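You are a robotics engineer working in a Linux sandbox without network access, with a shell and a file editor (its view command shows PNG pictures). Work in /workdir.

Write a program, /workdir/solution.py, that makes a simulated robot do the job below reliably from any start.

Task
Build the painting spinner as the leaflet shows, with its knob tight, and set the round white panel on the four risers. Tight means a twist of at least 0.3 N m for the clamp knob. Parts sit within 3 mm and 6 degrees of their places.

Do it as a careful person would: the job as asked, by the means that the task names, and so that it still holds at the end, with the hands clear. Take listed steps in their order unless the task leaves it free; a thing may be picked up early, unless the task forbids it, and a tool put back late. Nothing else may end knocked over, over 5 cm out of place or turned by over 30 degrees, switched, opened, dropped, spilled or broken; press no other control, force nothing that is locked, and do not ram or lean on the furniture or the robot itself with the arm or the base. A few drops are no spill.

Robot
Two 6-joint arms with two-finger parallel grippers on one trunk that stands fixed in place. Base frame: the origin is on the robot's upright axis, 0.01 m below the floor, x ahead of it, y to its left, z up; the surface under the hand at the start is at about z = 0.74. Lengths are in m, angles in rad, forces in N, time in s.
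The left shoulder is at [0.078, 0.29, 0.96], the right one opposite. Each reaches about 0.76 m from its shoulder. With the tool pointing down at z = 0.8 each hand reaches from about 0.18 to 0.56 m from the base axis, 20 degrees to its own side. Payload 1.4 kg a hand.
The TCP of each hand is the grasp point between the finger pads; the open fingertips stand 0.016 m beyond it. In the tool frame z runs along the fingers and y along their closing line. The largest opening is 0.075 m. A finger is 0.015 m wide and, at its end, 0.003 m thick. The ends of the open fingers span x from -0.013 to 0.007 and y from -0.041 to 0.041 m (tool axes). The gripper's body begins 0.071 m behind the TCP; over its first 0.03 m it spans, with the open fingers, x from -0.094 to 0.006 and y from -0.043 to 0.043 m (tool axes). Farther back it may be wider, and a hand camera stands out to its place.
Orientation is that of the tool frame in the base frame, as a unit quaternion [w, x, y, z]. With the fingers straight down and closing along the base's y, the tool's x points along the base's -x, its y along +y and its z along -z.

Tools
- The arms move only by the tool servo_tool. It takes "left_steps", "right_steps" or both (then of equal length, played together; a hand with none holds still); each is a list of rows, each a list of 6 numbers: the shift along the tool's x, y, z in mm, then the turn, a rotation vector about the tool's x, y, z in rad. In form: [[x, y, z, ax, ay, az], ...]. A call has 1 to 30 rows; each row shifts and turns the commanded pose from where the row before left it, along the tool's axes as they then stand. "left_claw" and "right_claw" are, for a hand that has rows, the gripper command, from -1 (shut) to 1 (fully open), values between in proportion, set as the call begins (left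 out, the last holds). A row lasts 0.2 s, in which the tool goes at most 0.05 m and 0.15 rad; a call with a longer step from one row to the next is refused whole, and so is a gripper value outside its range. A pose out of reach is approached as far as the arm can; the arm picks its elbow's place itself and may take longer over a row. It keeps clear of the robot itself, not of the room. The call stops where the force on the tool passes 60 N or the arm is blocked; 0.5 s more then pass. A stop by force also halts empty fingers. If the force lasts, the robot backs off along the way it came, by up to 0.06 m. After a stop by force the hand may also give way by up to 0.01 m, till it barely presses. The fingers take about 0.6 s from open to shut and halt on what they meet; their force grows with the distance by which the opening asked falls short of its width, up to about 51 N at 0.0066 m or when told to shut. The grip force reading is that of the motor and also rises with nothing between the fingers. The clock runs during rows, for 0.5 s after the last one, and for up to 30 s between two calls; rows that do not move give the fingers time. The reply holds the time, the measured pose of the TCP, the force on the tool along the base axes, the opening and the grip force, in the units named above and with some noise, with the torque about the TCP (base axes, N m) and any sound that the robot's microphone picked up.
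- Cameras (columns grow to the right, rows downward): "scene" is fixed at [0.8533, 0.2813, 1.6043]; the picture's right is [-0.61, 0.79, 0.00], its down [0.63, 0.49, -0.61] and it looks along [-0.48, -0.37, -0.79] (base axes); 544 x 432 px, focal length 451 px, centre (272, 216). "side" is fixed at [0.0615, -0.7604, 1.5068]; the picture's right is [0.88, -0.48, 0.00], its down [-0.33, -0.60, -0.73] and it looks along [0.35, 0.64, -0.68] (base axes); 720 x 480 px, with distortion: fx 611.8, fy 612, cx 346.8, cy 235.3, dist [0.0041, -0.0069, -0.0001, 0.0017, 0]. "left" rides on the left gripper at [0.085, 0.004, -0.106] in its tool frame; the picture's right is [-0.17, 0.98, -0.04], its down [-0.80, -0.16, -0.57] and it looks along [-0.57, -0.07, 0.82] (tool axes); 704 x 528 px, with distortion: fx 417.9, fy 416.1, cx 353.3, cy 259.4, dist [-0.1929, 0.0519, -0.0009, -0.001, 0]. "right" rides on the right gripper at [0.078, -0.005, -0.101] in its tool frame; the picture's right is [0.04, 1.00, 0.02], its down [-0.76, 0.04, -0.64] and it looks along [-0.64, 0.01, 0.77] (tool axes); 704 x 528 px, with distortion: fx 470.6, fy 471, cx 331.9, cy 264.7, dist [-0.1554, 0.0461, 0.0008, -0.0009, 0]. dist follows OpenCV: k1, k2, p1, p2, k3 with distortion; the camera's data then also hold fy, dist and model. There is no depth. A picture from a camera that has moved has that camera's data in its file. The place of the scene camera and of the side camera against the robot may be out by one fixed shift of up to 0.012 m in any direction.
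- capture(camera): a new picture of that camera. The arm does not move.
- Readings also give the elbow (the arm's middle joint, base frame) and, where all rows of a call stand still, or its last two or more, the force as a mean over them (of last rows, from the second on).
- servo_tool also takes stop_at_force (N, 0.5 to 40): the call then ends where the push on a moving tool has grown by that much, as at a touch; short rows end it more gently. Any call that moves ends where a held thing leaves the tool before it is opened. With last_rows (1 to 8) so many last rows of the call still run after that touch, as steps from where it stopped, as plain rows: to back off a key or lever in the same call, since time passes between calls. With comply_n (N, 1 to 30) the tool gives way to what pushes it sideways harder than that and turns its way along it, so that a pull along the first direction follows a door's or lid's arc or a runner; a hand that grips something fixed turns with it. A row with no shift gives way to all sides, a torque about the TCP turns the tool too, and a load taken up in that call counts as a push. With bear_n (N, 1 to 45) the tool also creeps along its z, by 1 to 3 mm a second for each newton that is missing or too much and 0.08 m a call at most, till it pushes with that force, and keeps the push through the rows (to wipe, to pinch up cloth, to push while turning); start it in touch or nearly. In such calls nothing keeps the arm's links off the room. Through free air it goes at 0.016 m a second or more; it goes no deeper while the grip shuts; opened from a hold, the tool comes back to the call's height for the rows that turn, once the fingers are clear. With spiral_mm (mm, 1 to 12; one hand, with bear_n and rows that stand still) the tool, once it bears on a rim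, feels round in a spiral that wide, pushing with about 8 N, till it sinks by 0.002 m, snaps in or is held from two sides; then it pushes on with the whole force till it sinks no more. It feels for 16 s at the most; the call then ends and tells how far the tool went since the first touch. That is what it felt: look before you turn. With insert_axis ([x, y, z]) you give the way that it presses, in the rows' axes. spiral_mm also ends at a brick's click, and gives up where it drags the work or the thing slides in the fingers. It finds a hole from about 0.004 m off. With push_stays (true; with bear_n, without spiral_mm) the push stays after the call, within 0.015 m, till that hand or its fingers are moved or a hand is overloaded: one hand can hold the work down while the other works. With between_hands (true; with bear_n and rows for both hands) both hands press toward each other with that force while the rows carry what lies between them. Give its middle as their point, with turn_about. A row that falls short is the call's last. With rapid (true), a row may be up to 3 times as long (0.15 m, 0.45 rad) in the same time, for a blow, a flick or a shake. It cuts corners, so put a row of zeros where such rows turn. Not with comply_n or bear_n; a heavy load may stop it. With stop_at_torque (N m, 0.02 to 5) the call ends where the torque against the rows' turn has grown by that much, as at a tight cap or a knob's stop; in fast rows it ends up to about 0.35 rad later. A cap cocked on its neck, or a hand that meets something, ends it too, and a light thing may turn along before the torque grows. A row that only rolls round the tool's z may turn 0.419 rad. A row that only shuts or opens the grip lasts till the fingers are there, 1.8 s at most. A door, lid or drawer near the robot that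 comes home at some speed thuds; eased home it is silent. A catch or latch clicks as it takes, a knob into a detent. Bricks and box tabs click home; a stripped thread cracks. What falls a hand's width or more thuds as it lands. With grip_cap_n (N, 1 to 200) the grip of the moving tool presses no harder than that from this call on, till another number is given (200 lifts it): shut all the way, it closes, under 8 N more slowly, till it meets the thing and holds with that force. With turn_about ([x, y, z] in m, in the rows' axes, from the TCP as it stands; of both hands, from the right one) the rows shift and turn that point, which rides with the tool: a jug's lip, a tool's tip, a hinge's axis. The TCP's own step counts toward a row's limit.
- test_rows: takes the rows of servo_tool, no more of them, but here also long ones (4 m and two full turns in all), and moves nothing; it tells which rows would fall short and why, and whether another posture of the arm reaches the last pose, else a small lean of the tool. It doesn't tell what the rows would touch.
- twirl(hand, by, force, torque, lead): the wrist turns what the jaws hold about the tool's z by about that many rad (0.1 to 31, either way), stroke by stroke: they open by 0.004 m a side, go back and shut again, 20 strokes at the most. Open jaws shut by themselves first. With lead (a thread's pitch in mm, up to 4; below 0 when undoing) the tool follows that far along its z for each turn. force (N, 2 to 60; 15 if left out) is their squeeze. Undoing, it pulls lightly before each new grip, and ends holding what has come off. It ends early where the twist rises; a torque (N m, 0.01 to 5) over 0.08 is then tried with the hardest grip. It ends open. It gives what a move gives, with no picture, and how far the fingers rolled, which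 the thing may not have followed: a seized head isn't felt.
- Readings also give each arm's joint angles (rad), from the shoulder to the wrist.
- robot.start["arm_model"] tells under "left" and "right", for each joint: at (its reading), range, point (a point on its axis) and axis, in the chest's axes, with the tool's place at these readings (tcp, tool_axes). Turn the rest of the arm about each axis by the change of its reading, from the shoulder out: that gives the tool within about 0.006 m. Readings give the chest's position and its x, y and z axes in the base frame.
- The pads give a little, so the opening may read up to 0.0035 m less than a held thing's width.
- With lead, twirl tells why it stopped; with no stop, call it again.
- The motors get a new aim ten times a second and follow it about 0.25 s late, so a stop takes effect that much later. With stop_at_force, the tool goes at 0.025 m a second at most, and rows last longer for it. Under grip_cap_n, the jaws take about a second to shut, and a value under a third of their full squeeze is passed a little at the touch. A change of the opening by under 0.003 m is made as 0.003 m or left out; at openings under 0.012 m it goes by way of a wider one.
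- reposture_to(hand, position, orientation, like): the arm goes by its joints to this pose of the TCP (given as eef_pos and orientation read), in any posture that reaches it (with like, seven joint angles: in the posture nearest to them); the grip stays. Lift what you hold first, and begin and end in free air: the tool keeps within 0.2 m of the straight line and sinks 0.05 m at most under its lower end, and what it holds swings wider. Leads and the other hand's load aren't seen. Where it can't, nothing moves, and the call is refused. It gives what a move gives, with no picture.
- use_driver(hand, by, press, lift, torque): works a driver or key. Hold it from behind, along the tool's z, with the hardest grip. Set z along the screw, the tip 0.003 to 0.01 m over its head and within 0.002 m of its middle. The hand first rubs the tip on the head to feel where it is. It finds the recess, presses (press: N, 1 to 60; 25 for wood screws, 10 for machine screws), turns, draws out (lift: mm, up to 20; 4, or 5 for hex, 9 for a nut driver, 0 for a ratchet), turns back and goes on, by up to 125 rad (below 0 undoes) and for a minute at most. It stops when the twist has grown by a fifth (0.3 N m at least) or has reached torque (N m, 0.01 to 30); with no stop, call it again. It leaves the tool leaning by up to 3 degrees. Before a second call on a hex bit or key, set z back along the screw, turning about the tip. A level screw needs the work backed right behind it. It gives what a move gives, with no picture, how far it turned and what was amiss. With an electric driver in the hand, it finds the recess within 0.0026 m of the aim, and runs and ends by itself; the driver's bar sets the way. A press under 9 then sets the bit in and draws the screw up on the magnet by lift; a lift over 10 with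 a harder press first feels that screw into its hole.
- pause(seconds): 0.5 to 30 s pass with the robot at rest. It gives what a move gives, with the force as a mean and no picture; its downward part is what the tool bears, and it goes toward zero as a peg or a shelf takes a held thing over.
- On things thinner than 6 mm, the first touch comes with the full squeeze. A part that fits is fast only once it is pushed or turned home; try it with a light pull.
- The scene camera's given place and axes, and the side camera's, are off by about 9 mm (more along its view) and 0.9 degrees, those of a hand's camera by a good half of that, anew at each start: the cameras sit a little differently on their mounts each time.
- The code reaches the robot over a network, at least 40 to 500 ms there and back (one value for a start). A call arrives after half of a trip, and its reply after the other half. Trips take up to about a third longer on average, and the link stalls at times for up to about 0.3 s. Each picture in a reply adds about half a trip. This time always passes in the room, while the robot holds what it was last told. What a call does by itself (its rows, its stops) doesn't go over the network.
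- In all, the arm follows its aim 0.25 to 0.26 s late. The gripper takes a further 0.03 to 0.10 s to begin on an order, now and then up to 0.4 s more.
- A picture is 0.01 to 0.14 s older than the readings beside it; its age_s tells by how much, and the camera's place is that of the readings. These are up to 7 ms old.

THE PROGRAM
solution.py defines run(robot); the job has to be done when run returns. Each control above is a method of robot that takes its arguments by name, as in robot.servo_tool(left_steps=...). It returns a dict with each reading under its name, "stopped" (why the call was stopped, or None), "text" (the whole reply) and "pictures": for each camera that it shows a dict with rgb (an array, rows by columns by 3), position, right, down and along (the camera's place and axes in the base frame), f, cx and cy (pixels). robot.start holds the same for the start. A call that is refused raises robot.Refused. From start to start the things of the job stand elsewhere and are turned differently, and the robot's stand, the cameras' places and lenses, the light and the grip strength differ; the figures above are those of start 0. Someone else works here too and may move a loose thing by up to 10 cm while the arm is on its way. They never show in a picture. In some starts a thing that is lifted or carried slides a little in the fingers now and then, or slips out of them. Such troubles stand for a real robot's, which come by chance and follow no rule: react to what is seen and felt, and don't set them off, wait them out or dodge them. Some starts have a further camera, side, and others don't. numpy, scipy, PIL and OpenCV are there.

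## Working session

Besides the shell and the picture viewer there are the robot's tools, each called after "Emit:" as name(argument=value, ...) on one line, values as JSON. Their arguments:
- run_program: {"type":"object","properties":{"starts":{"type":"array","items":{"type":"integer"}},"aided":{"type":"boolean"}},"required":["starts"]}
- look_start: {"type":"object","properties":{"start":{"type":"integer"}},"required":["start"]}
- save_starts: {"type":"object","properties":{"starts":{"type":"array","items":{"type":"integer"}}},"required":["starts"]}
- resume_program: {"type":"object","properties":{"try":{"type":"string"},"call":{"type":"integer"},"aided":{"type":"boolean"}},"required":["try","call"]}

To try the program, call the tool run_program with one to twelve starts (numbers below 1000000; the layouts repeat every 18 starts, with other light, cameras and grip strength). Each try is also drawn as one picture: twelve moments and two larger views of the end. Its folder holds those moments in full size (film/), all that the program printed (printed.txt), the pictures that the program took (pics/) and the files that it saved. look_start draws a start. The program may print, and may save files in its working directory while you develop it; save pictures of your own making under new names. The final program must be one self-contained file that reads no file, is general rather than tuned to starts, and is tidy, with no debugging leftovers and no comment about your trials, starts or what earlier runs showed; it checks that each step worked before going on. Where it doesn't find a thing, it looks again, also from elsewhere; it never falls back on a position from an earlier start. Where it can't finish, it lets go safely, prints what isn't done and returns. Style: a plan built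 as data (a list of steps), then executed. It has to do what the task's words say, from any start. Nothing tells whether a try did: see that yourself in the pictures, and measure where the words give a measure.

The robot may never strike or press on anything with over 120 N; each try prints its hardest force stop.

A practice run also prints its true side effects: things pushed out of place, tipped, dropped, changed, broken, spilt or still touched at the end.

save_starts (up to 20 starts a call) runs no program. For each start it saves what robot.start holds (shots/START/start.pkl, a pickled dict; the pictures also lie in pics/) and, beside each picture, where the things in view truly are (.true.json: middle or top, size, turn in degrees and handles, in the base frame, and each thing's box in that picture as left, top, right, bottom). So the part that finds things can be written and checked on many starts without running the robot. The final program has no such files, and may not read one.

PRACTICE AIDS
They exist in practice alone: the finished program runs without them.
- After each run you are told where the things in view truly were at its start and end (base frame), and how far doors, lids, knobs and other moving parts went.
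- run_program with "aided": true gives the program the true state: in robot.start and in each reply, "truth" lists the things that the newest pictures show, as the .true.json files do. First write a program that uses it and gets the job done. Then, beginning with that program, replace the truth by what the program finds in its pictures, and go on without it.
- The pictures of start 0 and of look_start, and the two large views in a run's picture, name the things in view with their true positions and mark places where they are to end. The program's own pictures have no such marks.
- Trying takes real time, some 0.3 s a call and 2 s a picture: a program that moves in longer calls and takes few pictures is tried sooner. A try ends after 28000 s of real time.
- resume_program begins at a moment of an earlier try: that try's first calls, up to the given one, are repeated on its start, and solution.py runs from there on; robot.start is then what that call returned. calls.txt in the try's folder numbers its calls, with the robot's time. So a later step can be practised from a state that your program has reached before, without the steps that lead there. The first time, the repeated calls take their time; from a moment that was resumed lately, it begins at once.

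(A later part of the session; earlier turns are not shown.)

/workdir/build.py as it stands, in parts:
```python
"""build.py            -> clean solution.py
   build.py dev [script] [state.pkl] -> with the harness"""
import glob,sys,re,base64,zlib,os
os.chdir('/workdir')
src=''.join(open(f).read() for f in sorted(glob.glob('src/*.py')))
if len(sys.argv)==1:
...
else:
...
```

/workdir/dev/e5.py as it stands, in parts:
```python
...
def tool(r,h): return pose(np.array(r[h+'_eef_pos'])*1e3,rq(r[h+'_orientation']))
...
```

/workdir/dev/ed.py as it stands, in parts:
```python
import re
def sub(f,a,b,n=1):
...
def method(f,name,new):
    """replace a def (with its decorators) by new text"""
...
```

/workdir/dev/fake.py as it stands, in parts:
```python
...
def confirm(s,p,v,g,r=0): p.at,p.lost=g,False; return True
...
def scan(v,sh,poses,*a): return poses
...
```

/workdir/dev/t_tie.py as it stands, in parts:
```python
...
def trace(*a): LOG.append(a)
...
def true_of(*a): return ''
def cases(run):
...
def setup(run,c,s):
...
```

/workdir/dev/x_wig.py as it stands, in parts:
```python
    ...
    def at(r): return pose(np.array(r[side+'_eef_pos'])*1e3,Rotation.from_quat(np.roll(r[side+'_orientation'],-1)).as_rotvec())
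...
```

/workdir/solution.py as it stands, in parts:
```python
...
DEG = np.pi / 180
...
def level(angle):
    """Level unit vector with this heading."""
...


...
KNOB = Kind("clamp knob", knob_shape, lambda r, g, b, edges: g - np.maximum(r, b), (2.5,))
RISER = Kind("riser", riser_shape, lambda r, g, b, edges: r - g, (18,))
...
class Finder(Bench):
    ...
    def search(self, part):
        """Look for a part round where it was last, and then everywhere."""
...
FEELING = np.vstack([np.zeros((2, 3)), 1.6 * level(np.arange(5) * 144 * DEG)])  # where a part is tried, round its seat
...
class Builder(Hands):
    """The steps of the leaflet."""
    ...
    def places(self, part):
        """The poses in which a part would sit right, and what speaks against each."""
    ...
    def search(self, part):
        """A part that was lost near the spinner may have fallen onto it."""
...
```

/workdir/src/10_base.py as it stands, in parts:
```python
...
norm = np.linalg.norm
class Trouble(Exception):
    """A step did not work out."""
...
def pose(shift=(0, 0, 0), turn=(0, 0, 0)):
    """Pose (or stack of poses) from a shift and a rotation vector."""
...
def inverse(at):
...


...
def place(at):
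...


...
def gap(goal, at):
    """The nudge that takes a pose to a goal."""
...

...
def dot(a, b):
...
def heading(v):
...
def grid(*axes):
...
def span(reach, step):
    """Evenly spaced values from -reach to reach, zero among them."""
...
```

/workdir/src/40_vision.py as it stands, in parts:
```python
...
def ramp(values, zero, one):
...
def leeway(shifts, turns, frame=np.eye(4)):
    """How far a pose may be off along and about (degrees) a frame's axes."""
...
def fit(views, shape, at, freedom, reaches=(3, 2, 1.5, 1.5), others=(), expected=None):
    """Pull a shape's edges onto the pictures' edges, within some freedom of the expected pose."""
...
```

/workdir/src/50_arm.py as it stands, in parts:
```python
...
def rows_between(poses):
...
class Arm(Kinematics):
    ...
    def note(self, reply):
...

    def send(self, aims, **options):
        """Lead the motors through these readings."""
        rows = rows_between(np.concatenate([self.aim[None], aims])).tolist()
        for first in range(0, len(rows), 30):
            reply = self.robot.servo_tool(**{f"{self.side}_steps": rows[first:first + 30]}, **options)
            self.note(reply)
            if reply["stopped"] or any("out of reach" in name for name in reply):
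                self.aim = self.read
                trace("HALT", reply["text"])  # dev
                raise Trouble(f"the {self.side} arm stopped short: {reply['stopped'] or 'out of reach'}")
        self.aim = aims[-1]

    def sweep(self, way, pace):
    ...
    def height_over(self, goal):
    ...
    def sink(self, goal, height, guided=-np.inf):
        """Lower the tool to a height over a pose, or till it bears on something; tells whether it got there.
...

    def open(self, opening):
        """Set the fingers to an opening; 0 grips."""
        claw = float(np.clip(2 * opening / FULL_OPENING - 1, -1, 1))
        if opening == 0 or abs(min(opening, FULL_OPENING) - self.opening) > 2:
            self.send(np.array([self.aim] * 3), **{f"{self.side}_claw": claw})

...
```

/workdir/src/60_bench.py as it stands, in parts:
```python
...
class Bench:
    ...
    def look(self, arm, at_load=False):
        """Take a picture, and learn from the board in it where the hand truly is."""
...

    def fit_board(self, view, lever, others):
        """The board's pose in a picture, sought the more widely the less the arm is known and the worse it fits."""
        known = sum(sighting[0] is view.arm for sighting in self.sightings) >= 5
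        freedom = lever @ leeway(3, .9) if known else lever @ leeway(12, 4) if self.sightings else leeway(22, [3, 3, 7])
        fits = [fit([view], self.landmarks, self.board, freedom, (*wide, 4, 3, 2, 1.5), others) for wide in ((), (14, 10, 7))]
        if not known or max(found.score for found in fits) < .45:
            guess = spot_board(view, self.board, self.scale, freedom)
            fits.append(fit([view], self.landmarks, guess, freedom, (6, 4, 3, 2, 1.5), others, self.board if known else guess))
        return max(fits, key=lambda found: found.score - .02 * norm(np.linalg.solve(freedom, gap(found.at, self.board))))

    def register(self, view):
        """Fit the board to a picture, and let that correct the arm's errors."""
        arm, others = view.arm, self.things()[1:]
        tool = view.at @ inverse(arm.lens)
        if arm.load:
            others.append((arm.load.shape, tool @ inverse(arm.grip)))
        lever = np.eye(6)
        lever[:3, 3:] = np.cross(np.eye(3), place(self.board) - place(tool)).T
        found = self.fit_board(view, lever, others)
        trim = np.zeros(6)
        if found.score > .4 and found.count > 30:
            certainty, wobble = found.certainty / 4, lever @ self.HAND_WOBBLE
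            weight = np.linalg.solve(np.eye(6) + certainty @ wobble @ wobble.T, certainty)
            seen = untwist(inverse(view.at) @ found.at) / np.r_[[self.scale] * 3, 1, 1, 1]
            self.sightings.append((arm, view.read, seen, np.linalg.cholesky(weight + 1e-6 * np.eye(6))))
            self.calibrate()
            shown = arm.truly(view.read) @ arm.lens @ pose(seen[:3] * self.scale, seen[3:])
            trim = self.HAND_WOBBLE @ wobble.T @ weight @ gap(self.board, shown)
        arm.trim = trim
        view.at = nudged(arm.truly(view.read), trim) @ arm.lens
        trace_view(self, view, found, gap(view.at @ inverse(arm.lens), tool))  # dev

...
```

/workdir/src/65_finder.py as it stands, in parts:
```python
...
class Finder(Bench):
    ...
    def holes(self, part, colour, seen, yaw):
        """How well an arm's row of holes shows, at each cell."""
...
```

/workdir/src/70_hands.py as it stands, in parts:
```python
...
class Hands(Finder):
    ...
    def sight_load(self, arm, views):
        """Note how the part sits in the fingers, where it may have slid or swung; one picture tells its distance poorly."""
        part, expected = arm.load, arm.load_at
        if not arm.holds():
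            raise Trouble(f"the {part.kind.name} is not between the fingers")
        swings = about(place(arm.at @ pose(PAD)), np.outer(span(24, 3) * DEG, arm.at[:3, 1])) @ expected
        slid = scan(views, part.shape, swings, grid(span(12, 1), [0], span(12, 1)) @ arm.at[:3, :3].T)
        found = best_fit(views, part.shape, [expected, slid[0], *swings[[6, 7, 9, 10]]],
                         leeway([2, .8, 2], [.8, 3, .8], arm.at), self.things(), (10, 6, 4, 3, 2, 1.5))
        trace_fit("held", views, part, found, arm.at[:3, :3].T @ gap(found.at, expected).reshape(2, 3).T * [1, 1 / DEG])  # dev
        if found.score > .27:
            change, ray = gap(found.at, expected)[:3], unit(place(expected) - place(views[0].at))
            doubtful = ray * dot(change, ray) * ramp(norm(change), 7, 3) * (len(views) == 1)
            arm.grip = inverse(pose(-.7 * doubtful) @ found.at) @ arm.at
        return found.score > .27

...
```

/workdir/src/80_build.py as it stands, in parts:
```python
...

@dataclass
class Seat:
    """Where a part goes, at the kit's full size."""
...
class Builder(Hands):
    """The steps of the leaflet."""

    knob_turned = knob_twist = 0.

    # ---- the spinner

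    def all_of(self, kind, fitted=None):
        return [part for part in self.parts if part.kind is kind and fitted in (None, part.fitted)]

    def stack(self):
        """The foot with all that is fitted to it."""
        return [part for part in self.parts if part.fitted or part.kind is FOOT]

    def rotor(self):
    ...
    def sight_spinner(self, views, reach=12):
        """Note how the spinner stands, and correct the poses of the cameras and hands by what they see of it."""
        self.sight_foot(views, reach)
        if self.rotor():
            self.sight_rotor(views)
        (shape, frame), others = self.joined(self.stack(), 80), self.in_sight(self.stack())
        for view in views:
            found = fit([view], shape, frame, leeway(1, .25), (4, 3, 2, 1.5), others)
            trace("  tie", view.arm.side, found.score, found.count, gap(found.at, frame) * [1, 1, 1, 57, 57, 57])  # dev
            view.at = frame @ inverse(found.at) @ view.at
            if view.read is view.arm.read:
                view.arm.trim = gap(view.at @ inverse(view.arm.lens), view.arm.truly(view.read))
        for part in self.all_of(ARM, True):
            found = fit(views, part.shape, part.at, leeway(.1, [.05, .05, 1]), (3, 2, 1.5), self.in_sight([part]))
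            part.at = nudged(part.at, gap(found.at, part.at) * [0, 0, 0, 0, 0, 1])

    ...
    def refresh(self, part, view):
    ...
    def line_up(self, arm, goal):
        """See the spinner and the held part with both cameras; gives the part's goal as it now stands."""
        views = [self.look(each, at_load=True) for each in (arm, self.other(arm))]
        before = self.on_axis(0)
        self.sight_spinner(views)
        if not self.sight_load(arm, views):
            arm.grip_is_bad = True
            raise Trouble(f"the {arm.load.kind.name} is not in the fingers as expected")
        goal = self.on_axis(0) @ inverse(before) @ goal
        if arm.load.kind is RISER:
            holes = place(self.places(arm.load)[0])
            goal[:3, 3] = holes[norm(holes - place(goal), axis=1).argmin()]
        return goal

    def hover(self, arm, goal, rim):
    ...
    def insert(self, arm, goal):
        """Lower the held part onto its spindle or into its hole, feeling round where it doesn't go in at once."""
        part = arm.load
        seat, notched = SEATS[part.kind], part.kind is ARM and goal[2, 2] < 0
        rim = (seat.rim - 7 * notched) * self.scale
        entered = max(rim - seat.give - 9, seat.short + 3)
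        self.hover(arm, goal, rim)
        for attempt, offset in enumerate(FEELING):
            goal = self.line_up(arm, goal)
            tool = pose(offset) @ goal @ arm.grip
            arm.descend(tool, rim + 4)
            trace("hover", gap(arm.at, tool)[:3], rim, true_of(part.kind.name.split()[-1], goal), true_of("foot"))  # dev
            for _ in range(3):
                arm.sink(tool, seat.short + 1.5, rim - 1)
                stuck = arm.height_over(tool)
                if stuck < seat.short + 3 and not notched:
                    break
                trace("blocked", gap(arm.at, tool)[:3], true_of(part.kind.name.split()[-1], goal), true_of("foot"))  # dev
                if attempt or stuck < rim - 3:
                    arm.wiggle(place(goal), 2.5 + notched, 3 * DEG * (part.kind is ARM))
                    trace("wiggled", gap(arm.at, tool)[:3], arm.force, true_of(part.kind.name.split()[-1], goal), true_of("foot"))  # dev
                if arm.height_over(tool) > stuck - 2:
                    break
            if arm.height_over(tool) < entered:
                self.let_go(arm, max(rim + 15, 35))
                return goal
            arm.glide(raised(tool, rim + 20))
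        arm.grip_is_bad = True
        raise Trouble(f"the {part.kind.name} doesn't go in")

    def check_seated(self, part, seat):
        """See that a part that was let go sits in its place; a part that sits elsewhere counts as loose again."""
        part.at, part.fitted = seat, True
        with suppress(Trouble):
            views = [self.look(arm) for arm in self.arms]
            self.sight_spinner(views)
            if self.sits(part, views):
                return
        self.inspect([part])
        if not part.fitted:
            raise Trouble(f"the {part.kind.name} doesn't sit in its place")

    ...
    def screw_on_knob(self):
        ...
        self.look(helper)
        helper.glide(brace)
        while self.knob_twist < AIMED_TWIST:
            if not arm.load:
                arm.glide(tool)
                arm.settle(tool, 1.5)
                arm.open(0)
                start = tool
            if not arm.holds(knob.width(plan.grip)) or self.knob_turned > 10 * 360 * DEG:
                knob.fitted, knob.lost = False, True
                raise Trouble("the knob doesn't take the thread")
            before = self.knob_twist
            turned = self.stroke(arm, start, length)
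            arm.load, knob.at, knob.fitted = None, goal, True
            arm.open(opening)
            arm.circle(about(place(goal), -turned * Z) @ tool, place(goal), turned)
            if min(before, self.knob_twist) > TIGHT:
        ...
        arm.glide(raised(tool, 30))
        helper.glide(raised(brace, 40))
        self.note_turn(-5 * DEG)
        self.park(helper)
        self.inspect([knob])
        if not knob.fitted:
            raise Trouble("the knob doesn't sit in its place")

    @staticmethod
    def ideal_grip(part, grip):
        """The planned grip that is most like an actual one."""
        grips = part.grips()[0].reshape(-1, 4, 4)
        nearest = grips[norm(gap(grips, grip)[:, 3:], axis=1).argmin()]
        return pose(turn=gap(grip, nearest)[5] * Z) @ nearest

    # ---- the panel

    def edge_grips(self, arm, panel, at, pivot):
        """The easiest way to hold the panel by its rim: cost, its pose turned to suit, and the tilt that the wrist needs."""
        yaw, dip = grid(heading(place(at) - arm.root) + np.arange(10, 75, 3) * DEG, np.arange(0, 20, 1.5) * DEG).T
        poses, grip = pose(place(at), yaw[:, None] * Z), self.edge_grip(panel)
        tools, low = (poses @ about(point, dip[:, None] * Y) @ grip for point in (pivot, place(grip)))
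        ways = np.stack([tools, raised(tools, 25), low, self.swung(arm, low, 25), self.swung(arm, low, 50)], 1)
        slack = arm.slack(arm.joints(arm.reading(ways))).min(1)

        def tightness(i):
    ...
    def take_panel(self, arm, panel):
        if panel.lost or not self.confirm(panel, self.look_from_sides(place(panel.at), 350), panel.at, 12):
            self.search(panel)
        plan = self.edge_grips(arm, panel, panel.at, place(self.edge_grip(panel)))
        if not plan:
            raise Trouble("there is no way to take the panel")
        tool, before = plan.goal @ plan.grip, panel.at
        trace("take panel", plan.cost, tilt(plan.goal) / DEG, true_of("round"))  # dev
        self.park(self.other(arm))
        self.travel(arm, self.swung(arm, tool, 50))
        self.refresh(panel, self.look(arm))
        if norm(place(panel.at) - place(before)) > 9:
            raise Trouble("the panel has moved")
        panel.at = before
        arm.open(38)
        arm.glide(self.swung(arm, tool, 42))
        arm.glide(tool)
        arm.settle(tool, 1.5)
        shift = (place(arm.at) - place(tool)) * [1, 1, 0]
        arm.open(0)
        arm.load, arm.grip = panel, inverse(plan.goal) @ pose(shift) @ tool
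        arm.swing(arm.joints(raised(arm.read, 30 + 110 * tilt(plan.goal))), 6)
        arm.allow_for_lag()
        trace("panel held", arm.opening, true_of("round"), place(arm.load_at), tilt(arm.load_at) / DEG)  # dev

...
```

```bash
cd /workdir && cat > /tmp/e.py <<'EOF'
exec(open('/workdir/dev/ed.py').read())
sub('80_build','''            found = fit([view], shape, frame, leeway(1, .25), (4, 3, 2, 1.5), others)
''','''            aside = scan([view], shape, [frame], grid(span(8, .7), span(8, .7), [0]) @ view.at[:3, :3].T, others)[0]
            found = max((fit([view], shape, guess, lever(view.at, frame) @ leeway(1.5, .4), (*wide, 4, 3, 2, 1.5), others, frame)
                         for guess, wide in ((frame, ()), (frame, (14, 10, 7)), (aside, (7,)))), key=lambda each: each.score)
''')
sub('60_bench','''        lever = np.eye(6)
        lever[:3, 3:] = np.cross(np.eye(3), place(self.board) - place(tool)).T
        found = self.fit_board(view, lever, others)
''','''        found = self.fit_board(view, lever(tool, self.board), others)
''')
sub('60_bench','found.certainty / 4, lever @ self.HAND_WOBBLE','found.certainty / 4, lever(tool, self.board) @ self.HAND_WOBBLE')
sub('60_bench','def fit_board(self, view, lever, others)','def fit_board(self, view, sway, others)')
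sub('60_bench','freedom = lever @ leeway(3, .9) if known else lever @ leeway(12, 4)','freedom = sway @ leeway(3, .9) if known else sway @ leeway(12, 4)')
sub('40_vision','''@dataclass
class Fit:''','''def lever(pivot, at):
    """Turns a nudge of one pose into the nudge of another that is fixed to it."""
    matrix = np.eye(6)
    matrix[:3, 3:] = np.cross(np.eye(3), place(at) - place(pivot)).T
    return matrix


@dataclass
class Fit:''')
sub('70_hands','''            doubtful = ray * dot(change, ray) * ramp(norm(change), 7, 3) * (len(views) == 1)
            arm.grip = inverse(pose(-.7 * doubtful) @ found.at) @ arm.at
''','''            along, likely = dot(change, ray), .7 + 1.5 * norm(np.cross(change, ray)) if found.witnesses < 2 else np.inf
            arm.grip = inverse(pose((np.clip(along, -likely, likely) - along) * ray) @ found.at) @ arm.at
''')
EOF
python /tmp/e.py; cd dev; time OMP_NUM_THREADS=1 python t_tie.py 026_start1{08,09,12,13,14,17}
```

```text
026_start108 258ar:64/55 289ar:67/56 301ar:66/56 334wa:56/58 384kn:59/57 520ri:63/58 551ri:67/58 582ri:59/51 624ri:59/56
026_start109 208ar:66/53 239ar:60/51 272wa:48/59 334kn:59/51 466ri:55/55 501ri:58/62 532ri:59/51 563ri:68/54
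026_start112 271ar:70/54 307ar:73/56 341wa:54/61 353wa:53/62 365wa:53/62 378wa:53/61 452kn:57/56 645ri:56/57 675ri:58/55 718ri:58/56 751ri:67/57
026_start113 209ar:72/55 242ar:59/51 253ar:60/51 302ar:61/52 334wa:54/58 384kn:53/57 691ri:48/58 725ri:54/57 769ri:53/58 812ri:52/60
026_start114 234ar:76/55 267ar:68/55 304wa:58/57 334kn:58/59 490ri:67/59 520ri:75/58 555ri:65/59 585ri:57/58
026_start117 267ar:70/55 298ar:66/57 310ar:62/56 341wa:55/59 371kn:55/57 514ri:59/60 548ri:73/58 582ri:54/57 596ri:52/55 641ri:60/58
real	1m57.468s
user	1m57.336s
sys	0m0.183s
```

```bash
cd /workdir/dev; cat > t_tie2.py <<'EOF'
src=open('/workdir/dev/t_tie.py').read().split("if __name__")[0]; exec(src)
import textwrap
def old(run,name):
    s=open(f'/workdir/runs/{run}/solution.py').read(); m=re.search(r'\n    def %s\(.*?(?=\n    def |\n    # ---)'%name,s,re.S); d={}
    exec(textwrap.dedent(m.group(0)),globals(),d); return d[name]
E=[]
for run in sys.argv[1:]:
    L=open(f'/workdir/runs/{run}/trace.txt',errors='ignore').read().split('\n'); last=None; k=0
    for c,s,hov in cases(run):
        k=k+1 if s==last else 0; last=s
        res=[]
        for ss,sl in ((old(run,'sight_spinner'),old(run,'sight_load')),(Builder.sight_spinner,Builder.sight_load)):
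            b,vs=setup(run,c,s); a=vs[0].arm; p=a.load
            ss(b,vs); sl(b,a,vs)
            g=place(b.places(p)[0]); g=g[norm(g-place(a.load_at),axis=1).argmin()]
            res.append((place(a.load_at)-g)[:2])
        t=re.findall(r'\((-?\d+) (-?\d+) (\d+) y(-?\d+)',hov); t=np.array(t,float)
        if len(t)<2: continue
        h=np.array(re.search(r'\[(.*?)\]',hov).group(1).split(),float)[:2]+FEELING[k][:2]*(p.kind is not KNOB)
        tgt=t[1,:2]
        if p.kind is RISER:
            y=float(re.findall(r'hu\(.*? y(-?\d+)',[l for l in L if l.startswith('%d '%c) and ' rotor ' in l][0])[0])
            hs=tgt+106*b.scale*level((y+np.arange(4)*90)*DEG)[:,:2]; tgt=hs[norm(hs-t[0,:2],axis=1).argmin()]
        true=t[0,:2]-tgt; e=[norm(h-true),norm(h+res[1]-res[0]-true)]; E.append(e)
        print('%d%s:%.1f>%.1f'%(c,p.kind.name.split()[-1][:2],*e),end=' ')
    print()
print(np.sqrt(np.mean(np.square(E),0)))
EOF
OMP_NUM_THREADS=1 python t_tie2.py 026_start1{08,09,12} > /tmp/o1 2>&1 & OMP_NUM_THREADS=1 python t_tie2.py 026_start1{13,14,17}; wait; cat /tmp/o1
```

```text
57co:1.5>1.5 118be:0.6>0.6 172sh:0.2>0.2 227hu:2.1>2.2 258ar:0.3>0.3 289ar:2.1>2.1 301ar:1.3>1.3 334wa:1.4>1.4 384kn:0.2>0.2 520ri:0.5>0.5 551ri:0.6>0.7 582ri:1.3>2.0 624ri:1.1>1.4 
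64co:0.7>0.8 101be:0.2>0.2 139sh:2.3>2.3 173hu:0.5>0.5 208ar:1.4>1.4 239ar:2.2>2.4 272wa:1.2>2.0 334kn:1.0>1.3 466ri:1.6>1.9 501ri:2.7>2.8 532ri:2.9>2.6 563ri:1.6>1.8 
66co:0.5>0.5 127be:2.0>1.9 159sh:2.7>2.5 231hu:1.6>1.6 271ar:1.4>1.5 307ar:0.4>0.4 341wa:3.3>3.0 353wa:3.9>4.2 365wa:3.2>2.2 378wa:3.6>1.4 452kn:2.3>2.3 645ri:0.8>0.7 675ri:2.7>2.8 718ri:2.3>1.9 751ri:2.8>4.1 
[1.91 1.91]bash:  7242 Killed                     OMP_NUM_THREADS=1 python t_tie2.py 026_start1{13,14,17}
```

```bash
cd /workdir && cat > /tmp/e.py <<'EOF'
exec(open('/workdir/dev/ed.py').read())
method('50_arm','send','''
    def send(self, aims, **options):
        """Lead the motors through these readings."""
        for chunk in np.split(aims, range(30, len(aims), 30)):
            rows = rows_between(np.concatenate([self.aim[None], chunk])).tolist()
            reply = self.robot.servo_tool(**{f"{self.side}_steps": rows}, **options)
            self.note(reply)
            short = any("out of reach" in name for name in reply)
            self.aim = self.read if short or reply["stopped"] else chunk[-1]
            if reply["stopped"] or norm(gap(chunk[-1], self.aim) * [1, 1, 1, 100, 100, 100]) > 12:
                raise Trouble(f"the {self.side} arm stopped short: {reply['stopped'] or 'out of reach'}")
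''')
sub('50_arm','''    def open(self, opening):''','''    def hop(self, aside):
        """Drag to one side, lift a little, and come down from the other side."""
        steps = np.array([(.7, 0), (1.2, 0), (1.2, 5), (1, 11), (0, 12), (-1, 12), (-1, 12), (-1, 8), (-1, 4), (-1, 0), (0, 0)])
        self.send(pose(steps @ [aside, Z]) @ self.aim)

    def open(self, opening):''')
sub('80_build','''                if stuck < seat.short + 3 and not notched:
''','''                if stuck < seat.short + 3:
''')
sub('80_build','2.5 + notched,','2.5,')
sub('80_build','''            if arm.height_over(tool) < entered:
''','''            if arm.height_over(tool) < entered:
                if notched:
                    self.mesh(arm, tool)
''')
sub('80_build','''    def check_seated(self''','''    @staticmethod
    def mesh(arm, tool):
        """Work the upper arm into the lower one's notch, which may lie a little to one side."""
        for aside in (4, 4, -4, -4, -4, 4, 4):
            if arm.sink(tool, -.5):
                break
            arm.hop(aside * level(heading(tool[:3, 1])))
            trace("hopped", aside, gap(arm.at, tool)[:3], arm.force, true_of("arm", arm.load_at))  # dev

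    def check_seated(self''')
sub('80_build','''            goal[:3, 3] = holes[norm(holes - place(goal), axis=1).argmin()]
''','''            goal[:3, 3] = holes[norm(holes - place(goal), axis=1).argmin()]
        trace("lined", gap(arm.load_at, goal)[:3], true_of(arm.load.kind.name.split()[-1], arm.load_at), true_of("foot"), true_of("hub"))  # dev
''')
sub('80_build','self.knob_turned > 10 * 360','self.knob_turned > 14 * 360')
sub('80_build','''        self.refresh(panel, self.look(arm))
        if norm(place(panel.at) - place(before)) > 9:
            raise Trouble("the panel has moved")
        panel.at = before
''','''        in_place = self.confirm(panel, [self.look(arm)], before) and norm(place(panel.at) - place(before)) < 18
        panel.at = before
        if not (in_place or self.panel_doubted):
            self.panel_doubted = True
            raise Trouble("the panel seems to have moved")
''')
sub('80_build','''    knob_turned = knob_twist = 0.

''','''    knob_turned = knob_twist = 0.
    panel_doubted = False  # a look at the panel's edge may mislead, so a second look from above overrules it

''')
EOF
python /tmp/e.py; python build.py dev
```

```text
2468 lines 125605 chars
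```

Emit:
run_program(starts=[110,115,118,119,121,122,123,125], aided=true)

```text
start 110: the program ran to its end; ended at 1819 s after 810 calls; force stops 0; side effects: none; picture: runs/030_start110/film.png
truly, at the start (base frame, m): spacer collar middle [0.655, 0.125, 0.762], turned 162.0 degrees; ball bearing middle [0.346, 0.183, 0.76], turned -62.0 degrees; drip shield middle [0.62, 0.257, 0.759], turned 168.0 degrees; spinner hub middle [0.495, 0.262, 0.784], turned -108.0 degrees; wide washer middle [0.477, 0.134, 0.769], turned 72.0 degrees; spinner arm middle [0.523, -0.001, 0.761], turned -165.0 degrees; spinner arm middle [0.521, 0.077, 0.761], turned -176.0 degrees; panel riser middle [0.413, -0.283, 0.783], turned 58.0 degrees; panel riser middle [0.467, -0.281, 0.783], turned -175.0 degrees; panel riser middle [0.521, -0.28, 0.783], turned 61.0 degrees; panel riser middle [0.574, -0.278, 0.783], turned -140.0 degrees; round painting panel middle [0.52, -0.451, 0.813], turned -126.0 degrees; clamp knob middle [0.334, -0.125, 0.746], turned 71.0 degrees; spinner foot middle [0.526, -0.138, 0.797], turned -88.0 degrees; spinner work board middle [0.516, -0.138, 0.773], turned -88.0 degrees
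truly, at the end (base frame, m): spacer collar middle [0.526, -0.138, 0.785], turned -55.0 degrees; ball bearing middle [0.526, -0.139, 0.799], turned -170.0 degrees; drip shield middle [0.526, -0.139, 0.809], turned 10.0 degrees; spinner hub middle [0.526, -0.139, 0.844], turned 112.0 degrees; wide washer middle [0.526, -0.138, 0.866], turned 5.0 degrees; spinner arm middle [0.526, -0.139, 0.858], turned -157.0 degrees; spinner arm middle [0.526, -0.139, 0.858], turned 113.0 degrees; panel riser middle [0.566, -0.234, 0.879], turned -3.0 degrees; panel riser middle [0.621, -0.099, 0.879], turned 170.0 degrees; panel riser middle [0.431, -0.178, 0.879], turned 92.0 degrees; panel riser middle [0.485, -0.043, 0.879], turned 116.0 degrees; round painting panel middle [0.525, -0.137, 0.896], turned -90.0 degrees; clamp knob middle [0.526, -0.139, 0.876], turned -50.0 degrees; spinner work board middle [0.516, -0.138, 0.773], turned -88.0 degrees; spinner foot middle [0.526, -0.139, 0.797], turned -88.0 degrees
Could not yet lay the other arm across it, notch down: the spinner arm doesn't sit in its place
The spinner is built.

start 115: the program ran to its end; ended at 1411 s after 690 calls; force stops 0; side effects: none; picture: runs/030_start115/film.png
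truly, at the start (base frame, m): spacer collar middle [0.24, 0.131, 0.745], turned 162.0 degrees; ball bearing middle [0.447, 0.112, 0.759], turned -98.0 degrees; drip shield middle [0.284, 0.242, 0.758], turned -5.0 degrees; spinner hub middle [0.567, 0.138, 0.783], turned -11.0 degrees; wide washer middle [0.395, 0.13, 0.768], turned -79.0 degrees; spinner arm middle [0.272, -0.103, 0.76], turned 95.0 degrees; spinner arm middle [0.423, 0.049, 0.76], turned 0.0 degrees; panel riser middle [0.322, -0.284, 0.782], turned 35.0 degrees; panel riser middle [0.375, -0.283, 0.782], turned 14.0 degrees; panel riser middle [0.429, -0.283, 0.782], turned -93.0 degrees; panel riser middle [0.482, -0.282, 0.782], turned -23.0 degrees; round painting panel middle [0.451, -0.453, 0.812], turned -137.0 degrees; clamp knob middle [0.516, 0.229, 0.761], turned 35.0 degrees; spinner foot middle [0.437, -0.142, 0.796], turned -89.0 degrees; spinner work board middle [0.427, -0.142, 0.772], turned -89.0 degrees; spinner leaflet middle [0.711, -0.151, 0.875], turned -89.0 degrees
truly, at the end (base frame, m): spacer collar middle [0.437, -0.142, 0.784], turned 64.0 degrees; ball bearing middle [0.437, -0.142, 0.798], turned 145.0 degrees; drip shield middle [0.437, -0.142, 0.808], turned -117.0 degrees; spinner hub middle [0.437, -0.142, 0.843], turned -60.0 degrees; wide washer middle [0.436, -0.142, 0.865], turned -143.0 degrees; spinner arm middle [0.437, -0.142, 0.857], turned 31.0 degrees; spinner arm middle [0.437, -0.142, 0.857], turned -59.0 degrees; panel riser middle [0.49, -0.23, 0.877], turned 8.0 degrees; panel riser middle [0.524, -0.09, 0.877], turned 14.0 degrees; panel riser middle [0.349, -0.196, 0.877], turned 13.0 degrees; panel riser middle [0.383, -0.054, 0.877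], turned 145.0 degrees; round painting panel middle [0.437, -0.142, 0.894], turned -98.0 degrees; clamp knob middle [0.437, -0.142, 0.874], turned -84.0 degrees; spinner work board middle [0.427, -0.142, 0.772], turned -89.0 degrees; spinner foot middle [0.437, -0.142, 0.796], turned -89.0 degrees
Could not yet put the ball bearing on the collar: the ball bearing is not where it was
Could not yet lay the other arm across it, notch down: the spinner arm doesn't sit in its place
The spinner is built.

start 118: the program ran to its end; ended at 923 s after 445 calls; force stops 0; side effects: spinner knob is still touched; picture: runs/030_start118/film.png
truly, at the start (base frame, m): spacer collar middle [0.511, 0.194, 0.755], turned -106.0 degrees; ball bearing middle [0.29, 0.184, 0.753], turned 63.0 degrees; drip shield middle [0.377, 0.373, 0.747], turned -143.0 degrees; spinner hub middle [0.348, 0.256, 0.777], turned 48.0 degrees; wide washer middle [0.424, 0.217, 0.762], turned -110.0 degrees; spinner arm middle [0.445, 0.088, 0.754], turned 178.0 degrees; spinner arm middle [0.464, 0.149, 0.754], turned 174.0 degrees; panel riser middle [0.356, -0.2, 0.776], turned -140.0 degrees; panel riser middle [0.409, -0.199, 0.776], turned 90.0 degrees; panel riser middle [0.463, -0.198, 0.776], turned -153.0 degrees; panel riser middle [0.517, -0.196, 0.776], turned -92.0 degrees; round painting panel middle [0.494, -0.345, 0.806], turned 31.0 degrees; clamp knob middle [0.584, 0.33, 0.755], turned -176.0 degrees; spinner foot middle [0.469, -0.056, 0.79], turned -89.0 degrees; spinner work board middle [0.46, -0.056, 0.766], turned -89.0 degrees
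truly, at the end (base frame, m): spacer collar middle [0.461, -0.044, 0.778], turned -69.0 degrees; ball bearing middle [0.461, -0.044, 0.792], turned -84.0 degrees; drip shield middle [0.461, -0.044, 0.802], turned 69.0 degrees; spinner hub middle [0.461, -0.044, 0.838], turned -16.0 degrees; wide washer middle [0.424, 0.217, 0.762], turned -110.0 degrees; spinner arm middle [0.461, -0.043, 0.851], turned 164.0 degrees; spinner arm middle [0.461, -0.043, 0.851], turned -106.0 degrees; panel riser middle [0.356, -0.2, 0.776], turned -140.0 degrees; panel riser middle [0.409, -0.199, 0.776], turned 90.0 degrees; panel riser middle [0.463, -0.198, 0.776], turned -153.0 degrees; panel riser middle [0.517, -0.196, 0.776], turned -92.0 degrees; round painting panel middle [0.494, -0.345, 0.806], turned 31.0 degrees; clamp knob middle [0.308, 0.343, 0.982], turned -159.0 degrees; spinner work board middle [0.46, -0.056, 0.766], turned -89.0 degrees; spinner foot middle [0.461, -0.044, 0.79], turned -87.0 degrees
Could not yet put the washer on the stud: the washer is not where it was
Could not yet put the washer on the stud: the washer is not where it was
Could not yet put the washer on the stud: the spinner's foot is not where it was
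Could not yet put the washer on the stud: the left hand met something
Could not yet put the washer on the stud: the left hand met something
Could not yet put the washer on the stud: there is no way to bring the washer to its place
Not done: put the washer on the stud; screw the clamp knob tight; set riser 1 in its arm's middle hole; set riser 2 in its arm's middle hole; set riser 3 in its arm's middle hole; set riser 4 in its arm's middle hole; lay the panel on the risers

start 119: the program ran to its end; ended at 1635 s after 737 calls; force stops 0; side effects: none; picture: runs/030_start119/film.png
truly, at the start (base frame, m): spacer collar middle [0.355, -0.119, 0.746], turned 135.0 degrees; ball bearing middle [0.427, 0.232, 0.744], turned -151.0 degrees; drip shield middle [0.542, 0.34, 0.738], turned 85.0 degrees; spinner hub middle [0.378, -0.034, 0.768], turned 121.0 degrees; wide washer middle [0.456, 0.185, 0.753], turned 89.0 degrees; spinner arm middle [0.469, 0.044, 0.745], turned -169.0 degrees; spinner arm middle [0.46, 0.129, 0.745], turned 19.0 degrees; panel riser middle [0.377, -0.217, 0.767], turned 128.0 degrees; panel riser middle [0.429, -0.217, 0.767], turned -118.0 degrees; panel riser middle [0.481, -0.217, 0.767], turned -132.0 degrees; panel riser middle [0.534, -0.218, 0.767], turned -53.0 degrees; round painting panel middle [0.516, -0.347, 0.797], turned -170.0 degrees; clamp knob middle [0.362, 0.236, 0.747], turned 145.0 degrees; spinner foot middle [0.492, -0.08, 0.78], turned -90.0 degrees; spinner work board middle [0.482, -0.08, 0.757], turned -90.0 degrees
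truly, at the end (base frame, m): spacer collar middle [0.492, -0.08, 0.769], turned 53.0 degrees; ball bearing middle [0.492, -0.08, 0.782], turned -116.0 degrees; drip shield middle [0.492, -0.08, 0.793], turned -55.0 degrees; spinner hub middle [0.492, -0.08, 0.827], turned 34.0 degrees; wide washer middle [0.492, -0.08, 0.848], turned 1.0 degrees; spinner arm middle [0.492, -0.08, 0.84], turned 125.0 degrees; spinner arm middle [0.492, -0.08, 0.84], turned 34.0 degrees; panel riser middle [0.409, -0.136, 0.861], turned 116.0 degrees; panel riser middle [0.549, -0.162, 0.861], turned 140.0 degrees; panel riser middle [0.575, -0.024, 0.861], turned -117.0 degrees; panel riser middle [0.434, 0.003, 0.861], turned 22.0 degrees; round painting panel middle [0.491, -0.081, 0.877], turned -137.0 degrees; clamp knob middle [0.492, -0.08, 0.858], turned -86.0 degrees; spinner work board middle [0.483, -0.08, 0.757], turned -90.0 degrees; spinner foot middle [0.492, -0.08, 0.78], turned -90.0 degrees
Could not yet lay the other arm across it, notch down: the right arm stopped short: stopped in row 5 (right hand): the held thing left the tool; the commanded pose is now the measured one
The spinner is built.

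start 121: the program ran to its end; ended at 1371 s after 672 calls; force stops 0; side effects: none; picture: runs/030_start121/film.png
truly, at the start (base frame, m): spacer collar middle [0.428, 0.268, 0.753], turned -120.0 degrees; ball bearing middle [0.364, 0.192, 0.752], turned -24.0 degrees; drip shield middle [0.524, 0.241, 0.751], turned -128.0 degrees; spinner hub middle [0.483, 0.322, 0.775], turned 159.0 degrees; wide washer middle [0.477, 0.198, 0.761], turned -99.0 degrees; spinner arm middle [0.465, 0.082, 0.752], turned 174.0 degrees; spinner arm middle [0.505, 0.126, 0.752], turned 178.0 degrees; panel riser middle [0.389, -0.205, 0.774], turned -18.0 degrees; panel riser middle [0.442, -0.207, 0.774], turned 148.0 degrees; panel riser middle [0.494, -0.209, 0.774], turned -177.0 degrees; panel riser middle [0.547, -0.21, 0.774], turned -64.0 degrees; round painting panel middle [0.517, -0.346, 0.804], turned -6.0 degrees; clamp knob middle [0.332, 0.161, 0.747], turned -141.0 degrees; spinner foot middle [0.508, -0.071, 0.788], turned -92.0 degrees
truly, at the end (base frame, m): spacer collar middle [0.515, -0.076, 0.776], turned -87.0 degrees; ball bearing middle [0.515, -0.076, 0.79], turned -76.0 degrees; drip shield middle [0.515, -0.075, 0.8], turned -159.0 degrees; spinner hub middle [0.515, -0.076, 0.835], turned -174.0 degrees; wide washer middle [0.515, -0.076, 0.856], turned -128.0 degrees; spinner arm middle [0.515, -0.076, 0.848], turned -83.0 degrees; spinner arm middle [0.515, -0.076, 0.848], turned -173.0 degrees; panel riser middle [0.415, -0.089, 0.869], turned 179.0 degrees; panel riser middle [0.616, -0.063, 0.868], turned 150.0 degrees; panel riser middle [0.504, 0.025, 0.869], turned -174.0 degrees; panel riser middle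 [0.527, -0.176, 0.869], turned 26.0 degrees; round painting panel middle [0.516, -0.076, 0.885], turned 19.0 degrees; clamp knob middle [0.515, -0.076, 0.866], turned 9.0 degrees; spinner work board middle [0.499, -0.07, 0.764], turned -92.0 degrees; spinner foot middle [0.515, -0.076, 0.788], turned -92.0 degrees
Could not yet lay an arm in the hub, notch up: the spinner arm is not where it was
The spinner is built.

start 122: the program ran to its end; ended at 1473 s after 728 calls; force stops 0; side effects: none; picture: runs/030_start122/film.png
truly, at the start (base frame, m): spacer collar middle [0.271, 0.343, 0.747], turned -153.0 degrees; ball bearing middle [0.365, 0.231, 0.755], turned 94.0 degrees; drip shield middle [0.405, 0.308, 0.754], turned -123.0 degrees; spinner hub middle [0.547, 0.216, 0.779], turned 21.0 degrees; wide washer middle [0.42, 0.199, 0.764], turned 91.0 degrees; spinner arm middle [0.455, 0.057, 0.756], turned -174.0 degrees; spinner arm middle [0.436, 0.143, 0.756], turned -178.0 degrees; panel riser middle [0.382, -0.207, 0.777], turned 61.0 degrees; panel riser middle [0.434, -0.202, 0.777], turned 36.0 degrees; panel riser middle [0.486, -0.197, 0.777], turned 106.0 degrees; panel riser middle [0.537, -0.193, 0.777], turned -37.0 degrees; round painting panel middle [0.533, -0.346, 0.807], turned 66.0 degrees; clamp knob middle [0.518, 0.37, 0.749], turned -175.0 degrees; spinner foot middle [0.482, -0.06, 0.791], turned -85.0 degrees; spinner work board middle [0.473, -0.061, 0.768], turned -85.0 degrees
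truly, at the end (base frame, m): spacer collar middle [0.481, -0.063, 0.78], turned 105.0 degrees; ball bearing middle [0.481, -0.063, 0.793], turned 103.0 degrees; drip shield middle [0.481, -0.063, 0.803], turned 141.0 degrees; spinner hub middle [0.481, -0.063, 0.837], turned 24.0 degrees; wide washer middle [0.481, -0.063, 0.858], turned -15.0 degrees; spinner arm middle [0.481, -0.063, 0.85], turned -155.0 degrees; spinner arm middle [0.481, -0.063, 0.85], turned 115.0 degrees; panel riser middle [0.524, -0.154, 0.871], turned -94.0 degrees; panel riser middle [0.572, -0.02, 0.871], turned 15.0 degrees; panel riser middle [0.391, -0.105, 0.871], turned -125.0 degrees; panel riser middle [0.439, 0.028, 0.871], turned 172.0 degrees; round painting panel middle [0.482, -0.064, 0.887], turned 94.0 degrees; clamp knob middle [0.481, -0.063, 0.868], turned 13.0 degrees; spinner work board middle [0.473, -0.061, 0.768], turned -85.0 degrees; spinner foot middle [0.481, -0.063, 0.791], turned -85.0 degrees
Could not yet lay the panel on the risers: the panel seems to have moved
The spinner is built.

start 123: the program ran to its end; ended at 1447 s after 666 calls; force stops 0; side effects: none; picture: runs/030_start123/film.png
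truly, at the start (base frame, m): spacer collar middle [0.415, 0.151, 0.748], turned -91.0 degrees; ball bearing middle [0.312, 0.32, 0.746], turned 77.0 degrees; drip shield middle [0.605, 0.19, 0.745], turned -93.0 degrees; spinner hub middle [0.576, 0.274, 0.77], turned -92.0 degrees; wide washer middle [0.437, 0.184, 0.755], turned -105.0 degrees; spinner arm middle [0.476, 0.056, 0.747], turned -172.0 degrees; spinner arm middle [0.454, 0.111, 0.747], turned -168.0 degrees; panel riser middle [0.358, -0.216, 0.768], turned 18.0 degrees; panel riser middle [0.41, -0.217, 0.768], turned -13.0 degrees; panel riser middle [0.462, -0.217, 0.768], turned -133.0 degrees; panel riser middle [0.514, -0.218, 0.768], turned -88.0 degrees; round painting panel middle [0.493, -0.359, 0.798], turned -52.0 degrees; clamp knob middle [0.318, 0.198, 0.748], turned -90.0 degrees; spinner foot middle [0.473, -0.081, 0.782], turned -91.0 degrees; spinner work board middle [0.463, -0.081, 0.759], turned -91.0 degrees
truly, at the end (base frame, m): spacer collar middle [0.473, -0.081, 0.77], turned 167.0 degrees; ball bearing middle [0.473, -0.081, 0.784], turned 57.0 degrees; drip shield middle [0.473, -0.081, 0.794], turned 151.0 degrees; spinner hub middle [0.473, -0.081, 0.828], turned -149.0 degrees; wide washer middle [0.473, -0.082, 0.849], turned -135.0 degrees; spinner arm middle [0.473, -0.081, 0.841], turned 122.0 degrees; spinner arm middle [0.473, -0.081, 0.841], turned -148.0 degrees; panel riser middle [0.526, -0.166, 0.861], turned -24.0 degrees; panel riser middle [0.558, -0.029, 0.861], turned -10.0 degrees; panel riser middle [0.421, 0.004, 0.861], turned 139.0 degrees; panel riser middle [0.388, -0.134, 0.861], turned -14.0 degrees; round painting panel middle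 [0.473, -0.082, 0.878], turned -15.0 degrees; clamp knob middle [0.473, -0.081, 0.859], turned -34.0 degrees; spinner work board middle [0.464, -0.081, 0.759], turned -91.0 degrees; spinner foot middle [0.473, -0.081, 0.782], turned -91.0 degrees
The spinner is built.

start 125: the program did not end by itself; ended at 72 s after 44 calls; force stops 0; side effects: none; picture: runs/030_start125/film.png
truly, at the start (base frame, m): spacer collar middle [0.576, 0.122, 0.756], turned 119.0 degrees; ball bearing middle [0.36, 0.182, 0.754], turned 142.0 degrees; drip shield middle [0.461, 0.226, 0.753], turned -146.0 degrees; spinner hub middle [0.573, 0.047, 0.779], turned -93.0 degrees; wide washer middle [0.418, 0.082, 0.763], turned -90.0 degrees; spinner arm middle [0.441, -0.075, 0.755], turned 162.0 degrees; spinner arm middle [0.44, 0.004, 0.755], turned 174.0 degrees; panel riser middle [0.292, -0.331, 0.777], turned -30.0 degrees; panel riser middle [0.347, -0.337, 0.777], turned 80.0 degrees; panel riser middle [0.401, -0.343, 0.777], turned 46.0 degrees; panel riser middle [0.456, -0.349, 0.777], turned -156.0 degrees; round painting panel middle [0.39, -0.501, 0.809], turned 152.0 degrees; clamp knob middle [0.486, 0.088, 0.756], turned -176.0 degrees; spinner foot middle [0.427, -0.2, 0.792], turned -96.0 degrees; spinner work board middle [0.417, -0.199, 0.767], turned -96.0 degrees; spinner leaflet middle [0.718, -0.232, 0.867], turned -91.0 degrees
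truly, at the end (base frame, m): spacer collar middle [0.576, 0.122, 0.756], turned 119.0 degrees; ball bearing middle [0.36, 0.182, 0.754], turned 142.0 degrees; drip shield middle [0.461, 0.226, 0.753], turned -146.0 degrees; spinner hub middle [0.573, 0.047, 0.779], turned -93.0 degrees; wide washer middle [0.418, 0.082, 0.763], turned -90.0 degrees; spinner arm middle [0.441, -0.075, 0.755], turned 162.0 degrees; spinner arm middle [0.44, 0.004, 0.755], turned 174.0 degrees; panel riser middle [0.292, -0.331, 0.777], turned -30.0 degrees; panel riser middle [0.347, -0.337, 0.777], turned 80.0 degrees; panel riser middle [0.401, -0.343, 0.777], turned 46.0 degrees; panel riser middle [0.456, -0.349, 0.777], turned -156.0 degrees; round painting panel middle [0.39, -0.501, 0.809], turned 152.0 degrees; clamp knob middle [0.486, 0.088, 0.756], turned -176.0 degrees; spinner work board middle [0.417, -0.199, 0.767], turned -96.0 degrees; spinner foot middle [0.427, -0.2, 0.792], turned -96.0 degrees; spinner leaflet middle [0.718, -0.232, 0.867], turned -91.0 degrees
```

```bash
cd /workdir; tail -5 runs/030_start125/printed.txt | cut -c1-300; tail -12 runs/030_start125/trace.txt | cut -c1-200; tail -3 runs/030_start125/calls.txt | cut -c1-200; dmesg 2>/dev/null | grep -i "kill\|oom" | tail -5; free -m; ps aux --sort=-rss | head -5 | cut -c1-200
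```

```text
41 t63 view l sc 0.70 n251 chg 0.6 0.27 trim 0.5 0.27 s0.9994
41 t63 view l sc 0.60 n251 chg 0.2 0.11 trim 0.2 0.12 s0.9993
41 t63 view l sc 0.71 n47 chg 0.2 0.06 trim 0.2 0.06 s0.9993
41 t63 view l sc 0.68 n131 chg 0.4 0.10 trim 0.4 0.10 s0.9993
41 t63 view l sc 0.65 n76 chg 0.1 0.09 trim 0.1 0.09 s0.9993
41 t63 fit#1 confirm foot sc 0.69 n1410 [ 423.1 -205.2  796.6] tilt 0.0 [ 0.03 -0.    0.08] [0.69]
41 t63 fit#2 confirm riser sc 0.63 n495 [ 285.8 -334.4  782.8] tilt 0.0 [-0.94 -0.5  -0.1 ] [0.63]
41 t63 fit#3 confirm riser sc 0.63 n504 [ 340.  -341.3  782.8] tilt 0.0 [-1.3  -0.67 -0.03] [0.63]
41 t63 fit#4 confirm riser sc 0.66 n492 [ 394.8 -348.   782.8] tilt 0.0 [-0.98 -0.49 -0.09] [0.66]
41 t63 fit#5 confirm riser sc 0.67 n487 [ 449.5 -354.8  782.7] tilt 0.0 [-0.9  -0.55 -0.12] [0.67]
41 t63 fit#6 confirm washer sc 0.44 n503 [417.3  78.5 768.8] tilt 0.0 [-1.16  1.19 -0.02] [0.44]
41 t63   spot panel [ 384. -505.  818.] 0.43 (0.64, 252, 2)
42 68.3 s servo_tool
43 71.5 s servo_tool
44 71.6 s capture
               total        used        free      shared  buff/cache   available
Mem:            3984         370        3117          13         728        3614
Swap:              0           0           0
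USER       PID %CPU %MEM    VSZ   RSS TTY      STAT START   TIME COMMAND
root         1  0.4  0.3  66108 13972 ?        S<Ll Jan04   2:29 /process_api --firecracker-init --addr 0.0.0.0:2024 --max-ws-buffer-size 32768 --block-local-connections --log-vsock-port 5002 --contro
agent    27045  0.0  0.1   7112  4192 ?        R    01:15   0:00 ps aux --sort=-rss
agent      449  0.0  0.0   6668  3868 ?        Ss   Jan04   0:00 bash /dev/fd/3
```

```bash
cd /workdir; grep -a "washer" runs/030_start118/trace.txt | head -3 | cut -c1-160; W=170 dev/tr 030_start118 280 445 "tie\| turn \| rotor \|sink"
```

```text
41 t66 fit#6 confirm washer sc 0.45 n503 [422.7 206.8 767.1] tilt 0.0 [-0.46  0.93 -0.04] [0.45]
248 t448 take washer left 2.86 lean 31.99 32.00
253 t464 fit#39 confirm washer sc 0.26 n100 [422.8 207.3 767.1] tilt 0.0 [0.08 0.5  0.  ] [0.17]
323 fit#40 found washer sc .43 n364 [420.4 207.9 753.5] tilt .0
323 fetch washer plan_detour 8.29
323 take washer left 8.29 lean 24.00 24.00
326 fit#41 confirm washer sc .21 n81 [419.5 212.2 753.5] tilt .0 [-.9 4.3 0.] [.22]
326 TROUBLE put the washer on the stud the washer is not where it was ['fit_part', 'take', 'reach_for', 'approach', 'refresh', 'refresh']
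326 CHECKPOINT trouble wall 1109 cpu 133
334 foot .70 498 [.07 .15 .52]
362 fit#42 found washer sc .43 n151 [582.2 316.8 753.4] tilt .0
362 fetch washer plan_detour 9.27
362 take washer left 9.27 lean 24.00 24.00
366 fit#43 confirm washer sc .44 n50 [582.2 316.9 753.4] tilt .0 [-.01 .04 0.] [.44]
373 gripped 29.90 29.29 [-1.28 .71 -1.11 0. 0. -0.]
375 fit#44 held washer sc .41 n66 [582.3 314.7 781.3] tilt 1.5 [-7.03 .05 -9.14 .18 -1.86 -.07]
380 foot .73 184 [-.36 1.95 .1]
380 fit#45 held washer sc .34 n69 [467.6 -64.7 895.7] tilt .5 [.64 .03 -.8 .04 .28 -.02]
380 lined [2.4 -1.03 31.76] wa(424 217 762 y-110 t0) fo(471 -54 790 y-88 t0) hu(471 -54 838 y-19 t0)
384 hover [-.08 -.59 18.96] 9.76 wa(424 217 762 y-110 t0) fo(471 -54 790 y-88 t0)
385 blocked [.32 -.99 18.37] wa(424 217 762 y-110 t0) fo(471 -54 790 y-88 t0)
388 foot .68 197 [.25 .82 .09]
388 fit#46 held washer sc .33 n65 [464.9 -62.7 886.6] tilt .3 [.2 -.03 .01 -.03 -.46 .01]
388 lined [-.71 .39 22.78] wa(424 217 762 y-110 t0) fo(471 -54 790 y-88 t0) hu(471 -54 838 y-19 t0)
392 hover [-.13 .31 19.02] 9.76 wa(424 217 762 y-110 t0) fo(471 -54 790 y-88 t0)
393 blocked [-.44 -.09 18.68] wa(424 217 762 y-110 t0) fo(471 -54 790 y-88 t0)
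394 wiggled [-.34 -.09 18.87] [-1.9 1.1 16.9] wa(424 217 762 y-110 t0) fo(471 -54 790 y-88 t0)
397 foot .69 199 [.18 -.51 .09]
397 fit#47 held washer sc .32 n70 [465.4 -63.3 886.5] tilt .5 [-.2 -.03 .22 -.12 .12 .05]
397 lined [-.41 .2 22.68] wa(424 217 762 y-110 t0) fo(471 -54 790 y-88 t0) hu(471 -54 838 y-19 t1)
401 hover [-.01 -.39 19.04] 9.76 wa(424 217 762 y-110 t0) fo(471 -54 790 y-88 t0)
402 blocked [-.18 -.09 18.36] wa(424 217 762 y-110 t0) fo(471 -54 790 y-88 t0)
403 wiggled [-.19 -.28 18.65] [-1.4 3.1 19.] wa(424 217 762 y-110 t0) fo(471 -54 790 y-88 t0)
406 foot .69 193 [.25 -.05 .09]
406 fit#48 held washer sc .35 n70 [465.7 -63.1 886.2] tilt .7 [.02 -.01 -.02 -.01 .01 0.]
406 lined [-.38 .49 22.4] wa(424 217 762 y-110 t0) fo(471 -54 790 y-88 t0) hu(472 -54 838 y-18 t2)
412 hover [.67 -.21 17.63] 9.76 wa(424 217 762 y-110 t0) fo(471 -54 790 y-88 t0)
414 blocked [-.08 .61 14.33] wa(424 217 762 y-110 t0) fo(471 -54 790 y-88 t0)
415 wiggled [-.39 .11 14.82] [-3.7 1.8 26.5] wa(424 217 762 y-110 t0) fo(472 -54 790 y-88 t0)
418 foot .70 193 [.39 -.24 .1]
418 fit#49 held washer sc .38 n60 [463.7 -60.6 895.1] tilt 26.0 [.07 .01 -9.57 .02 25.93 -.02]
418 lined [-2.7 3.24 31.33] wa(424 217 762 y-110 t0) fo(472 -54 790 y-88 t0) hu(472 -55 838 y-18 t2)
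424 hover [5.43 -3.96 20.74] 9.76 wa(424 217 762 y-110 t0) fo(487 -67 790 y-88 t0)
425 blocked [4.22 -5.28 21.22] wa(424 217 762 y-110 t0) fo(487 -67 790 y-88 t0)
426 wiggled [3.87 -3.61 20.51] [.4 0. 16.4] wa(424 217 762 y-110 t0) fo(487 -67 790 y-88 t0)
429 foot .26 198 [5.35 -10.55 -0.]
429 TROUBLE put the washer on the stud the spinner's foot is not where it was ['fit_part', 'insert', 'line_up', 'sight_spinner', 'sight_foot']
429 CHECKPOINT trouble wall 1658 cpu 174
432 TROUBLE put the washer on the stud the left hand met something ['recover', 'withdraw', 'glide']
432 CHECKPOINT trouble wall 1691 cpu 175
434 TROUBLE put the washer on the stud the left hand met something ['recover', 'withdraw', 'glide']
434 CHECKPOINT trouble wall 1699 cpu 175
442 foot .62 482 [-9.97 8.66 .4]
442 fetch washer plan_detour inf
442 fetch washer plan_turning inf
442 fetch washer plan_clearing inf
442 fetch washer plan_drag inf
442 TROUBLE put the washer on the stud there is no way to bring the washer to its place ['fit_part', 'fetch']
442 CHECKPOINT trouble wall 1741 cpu 187
```

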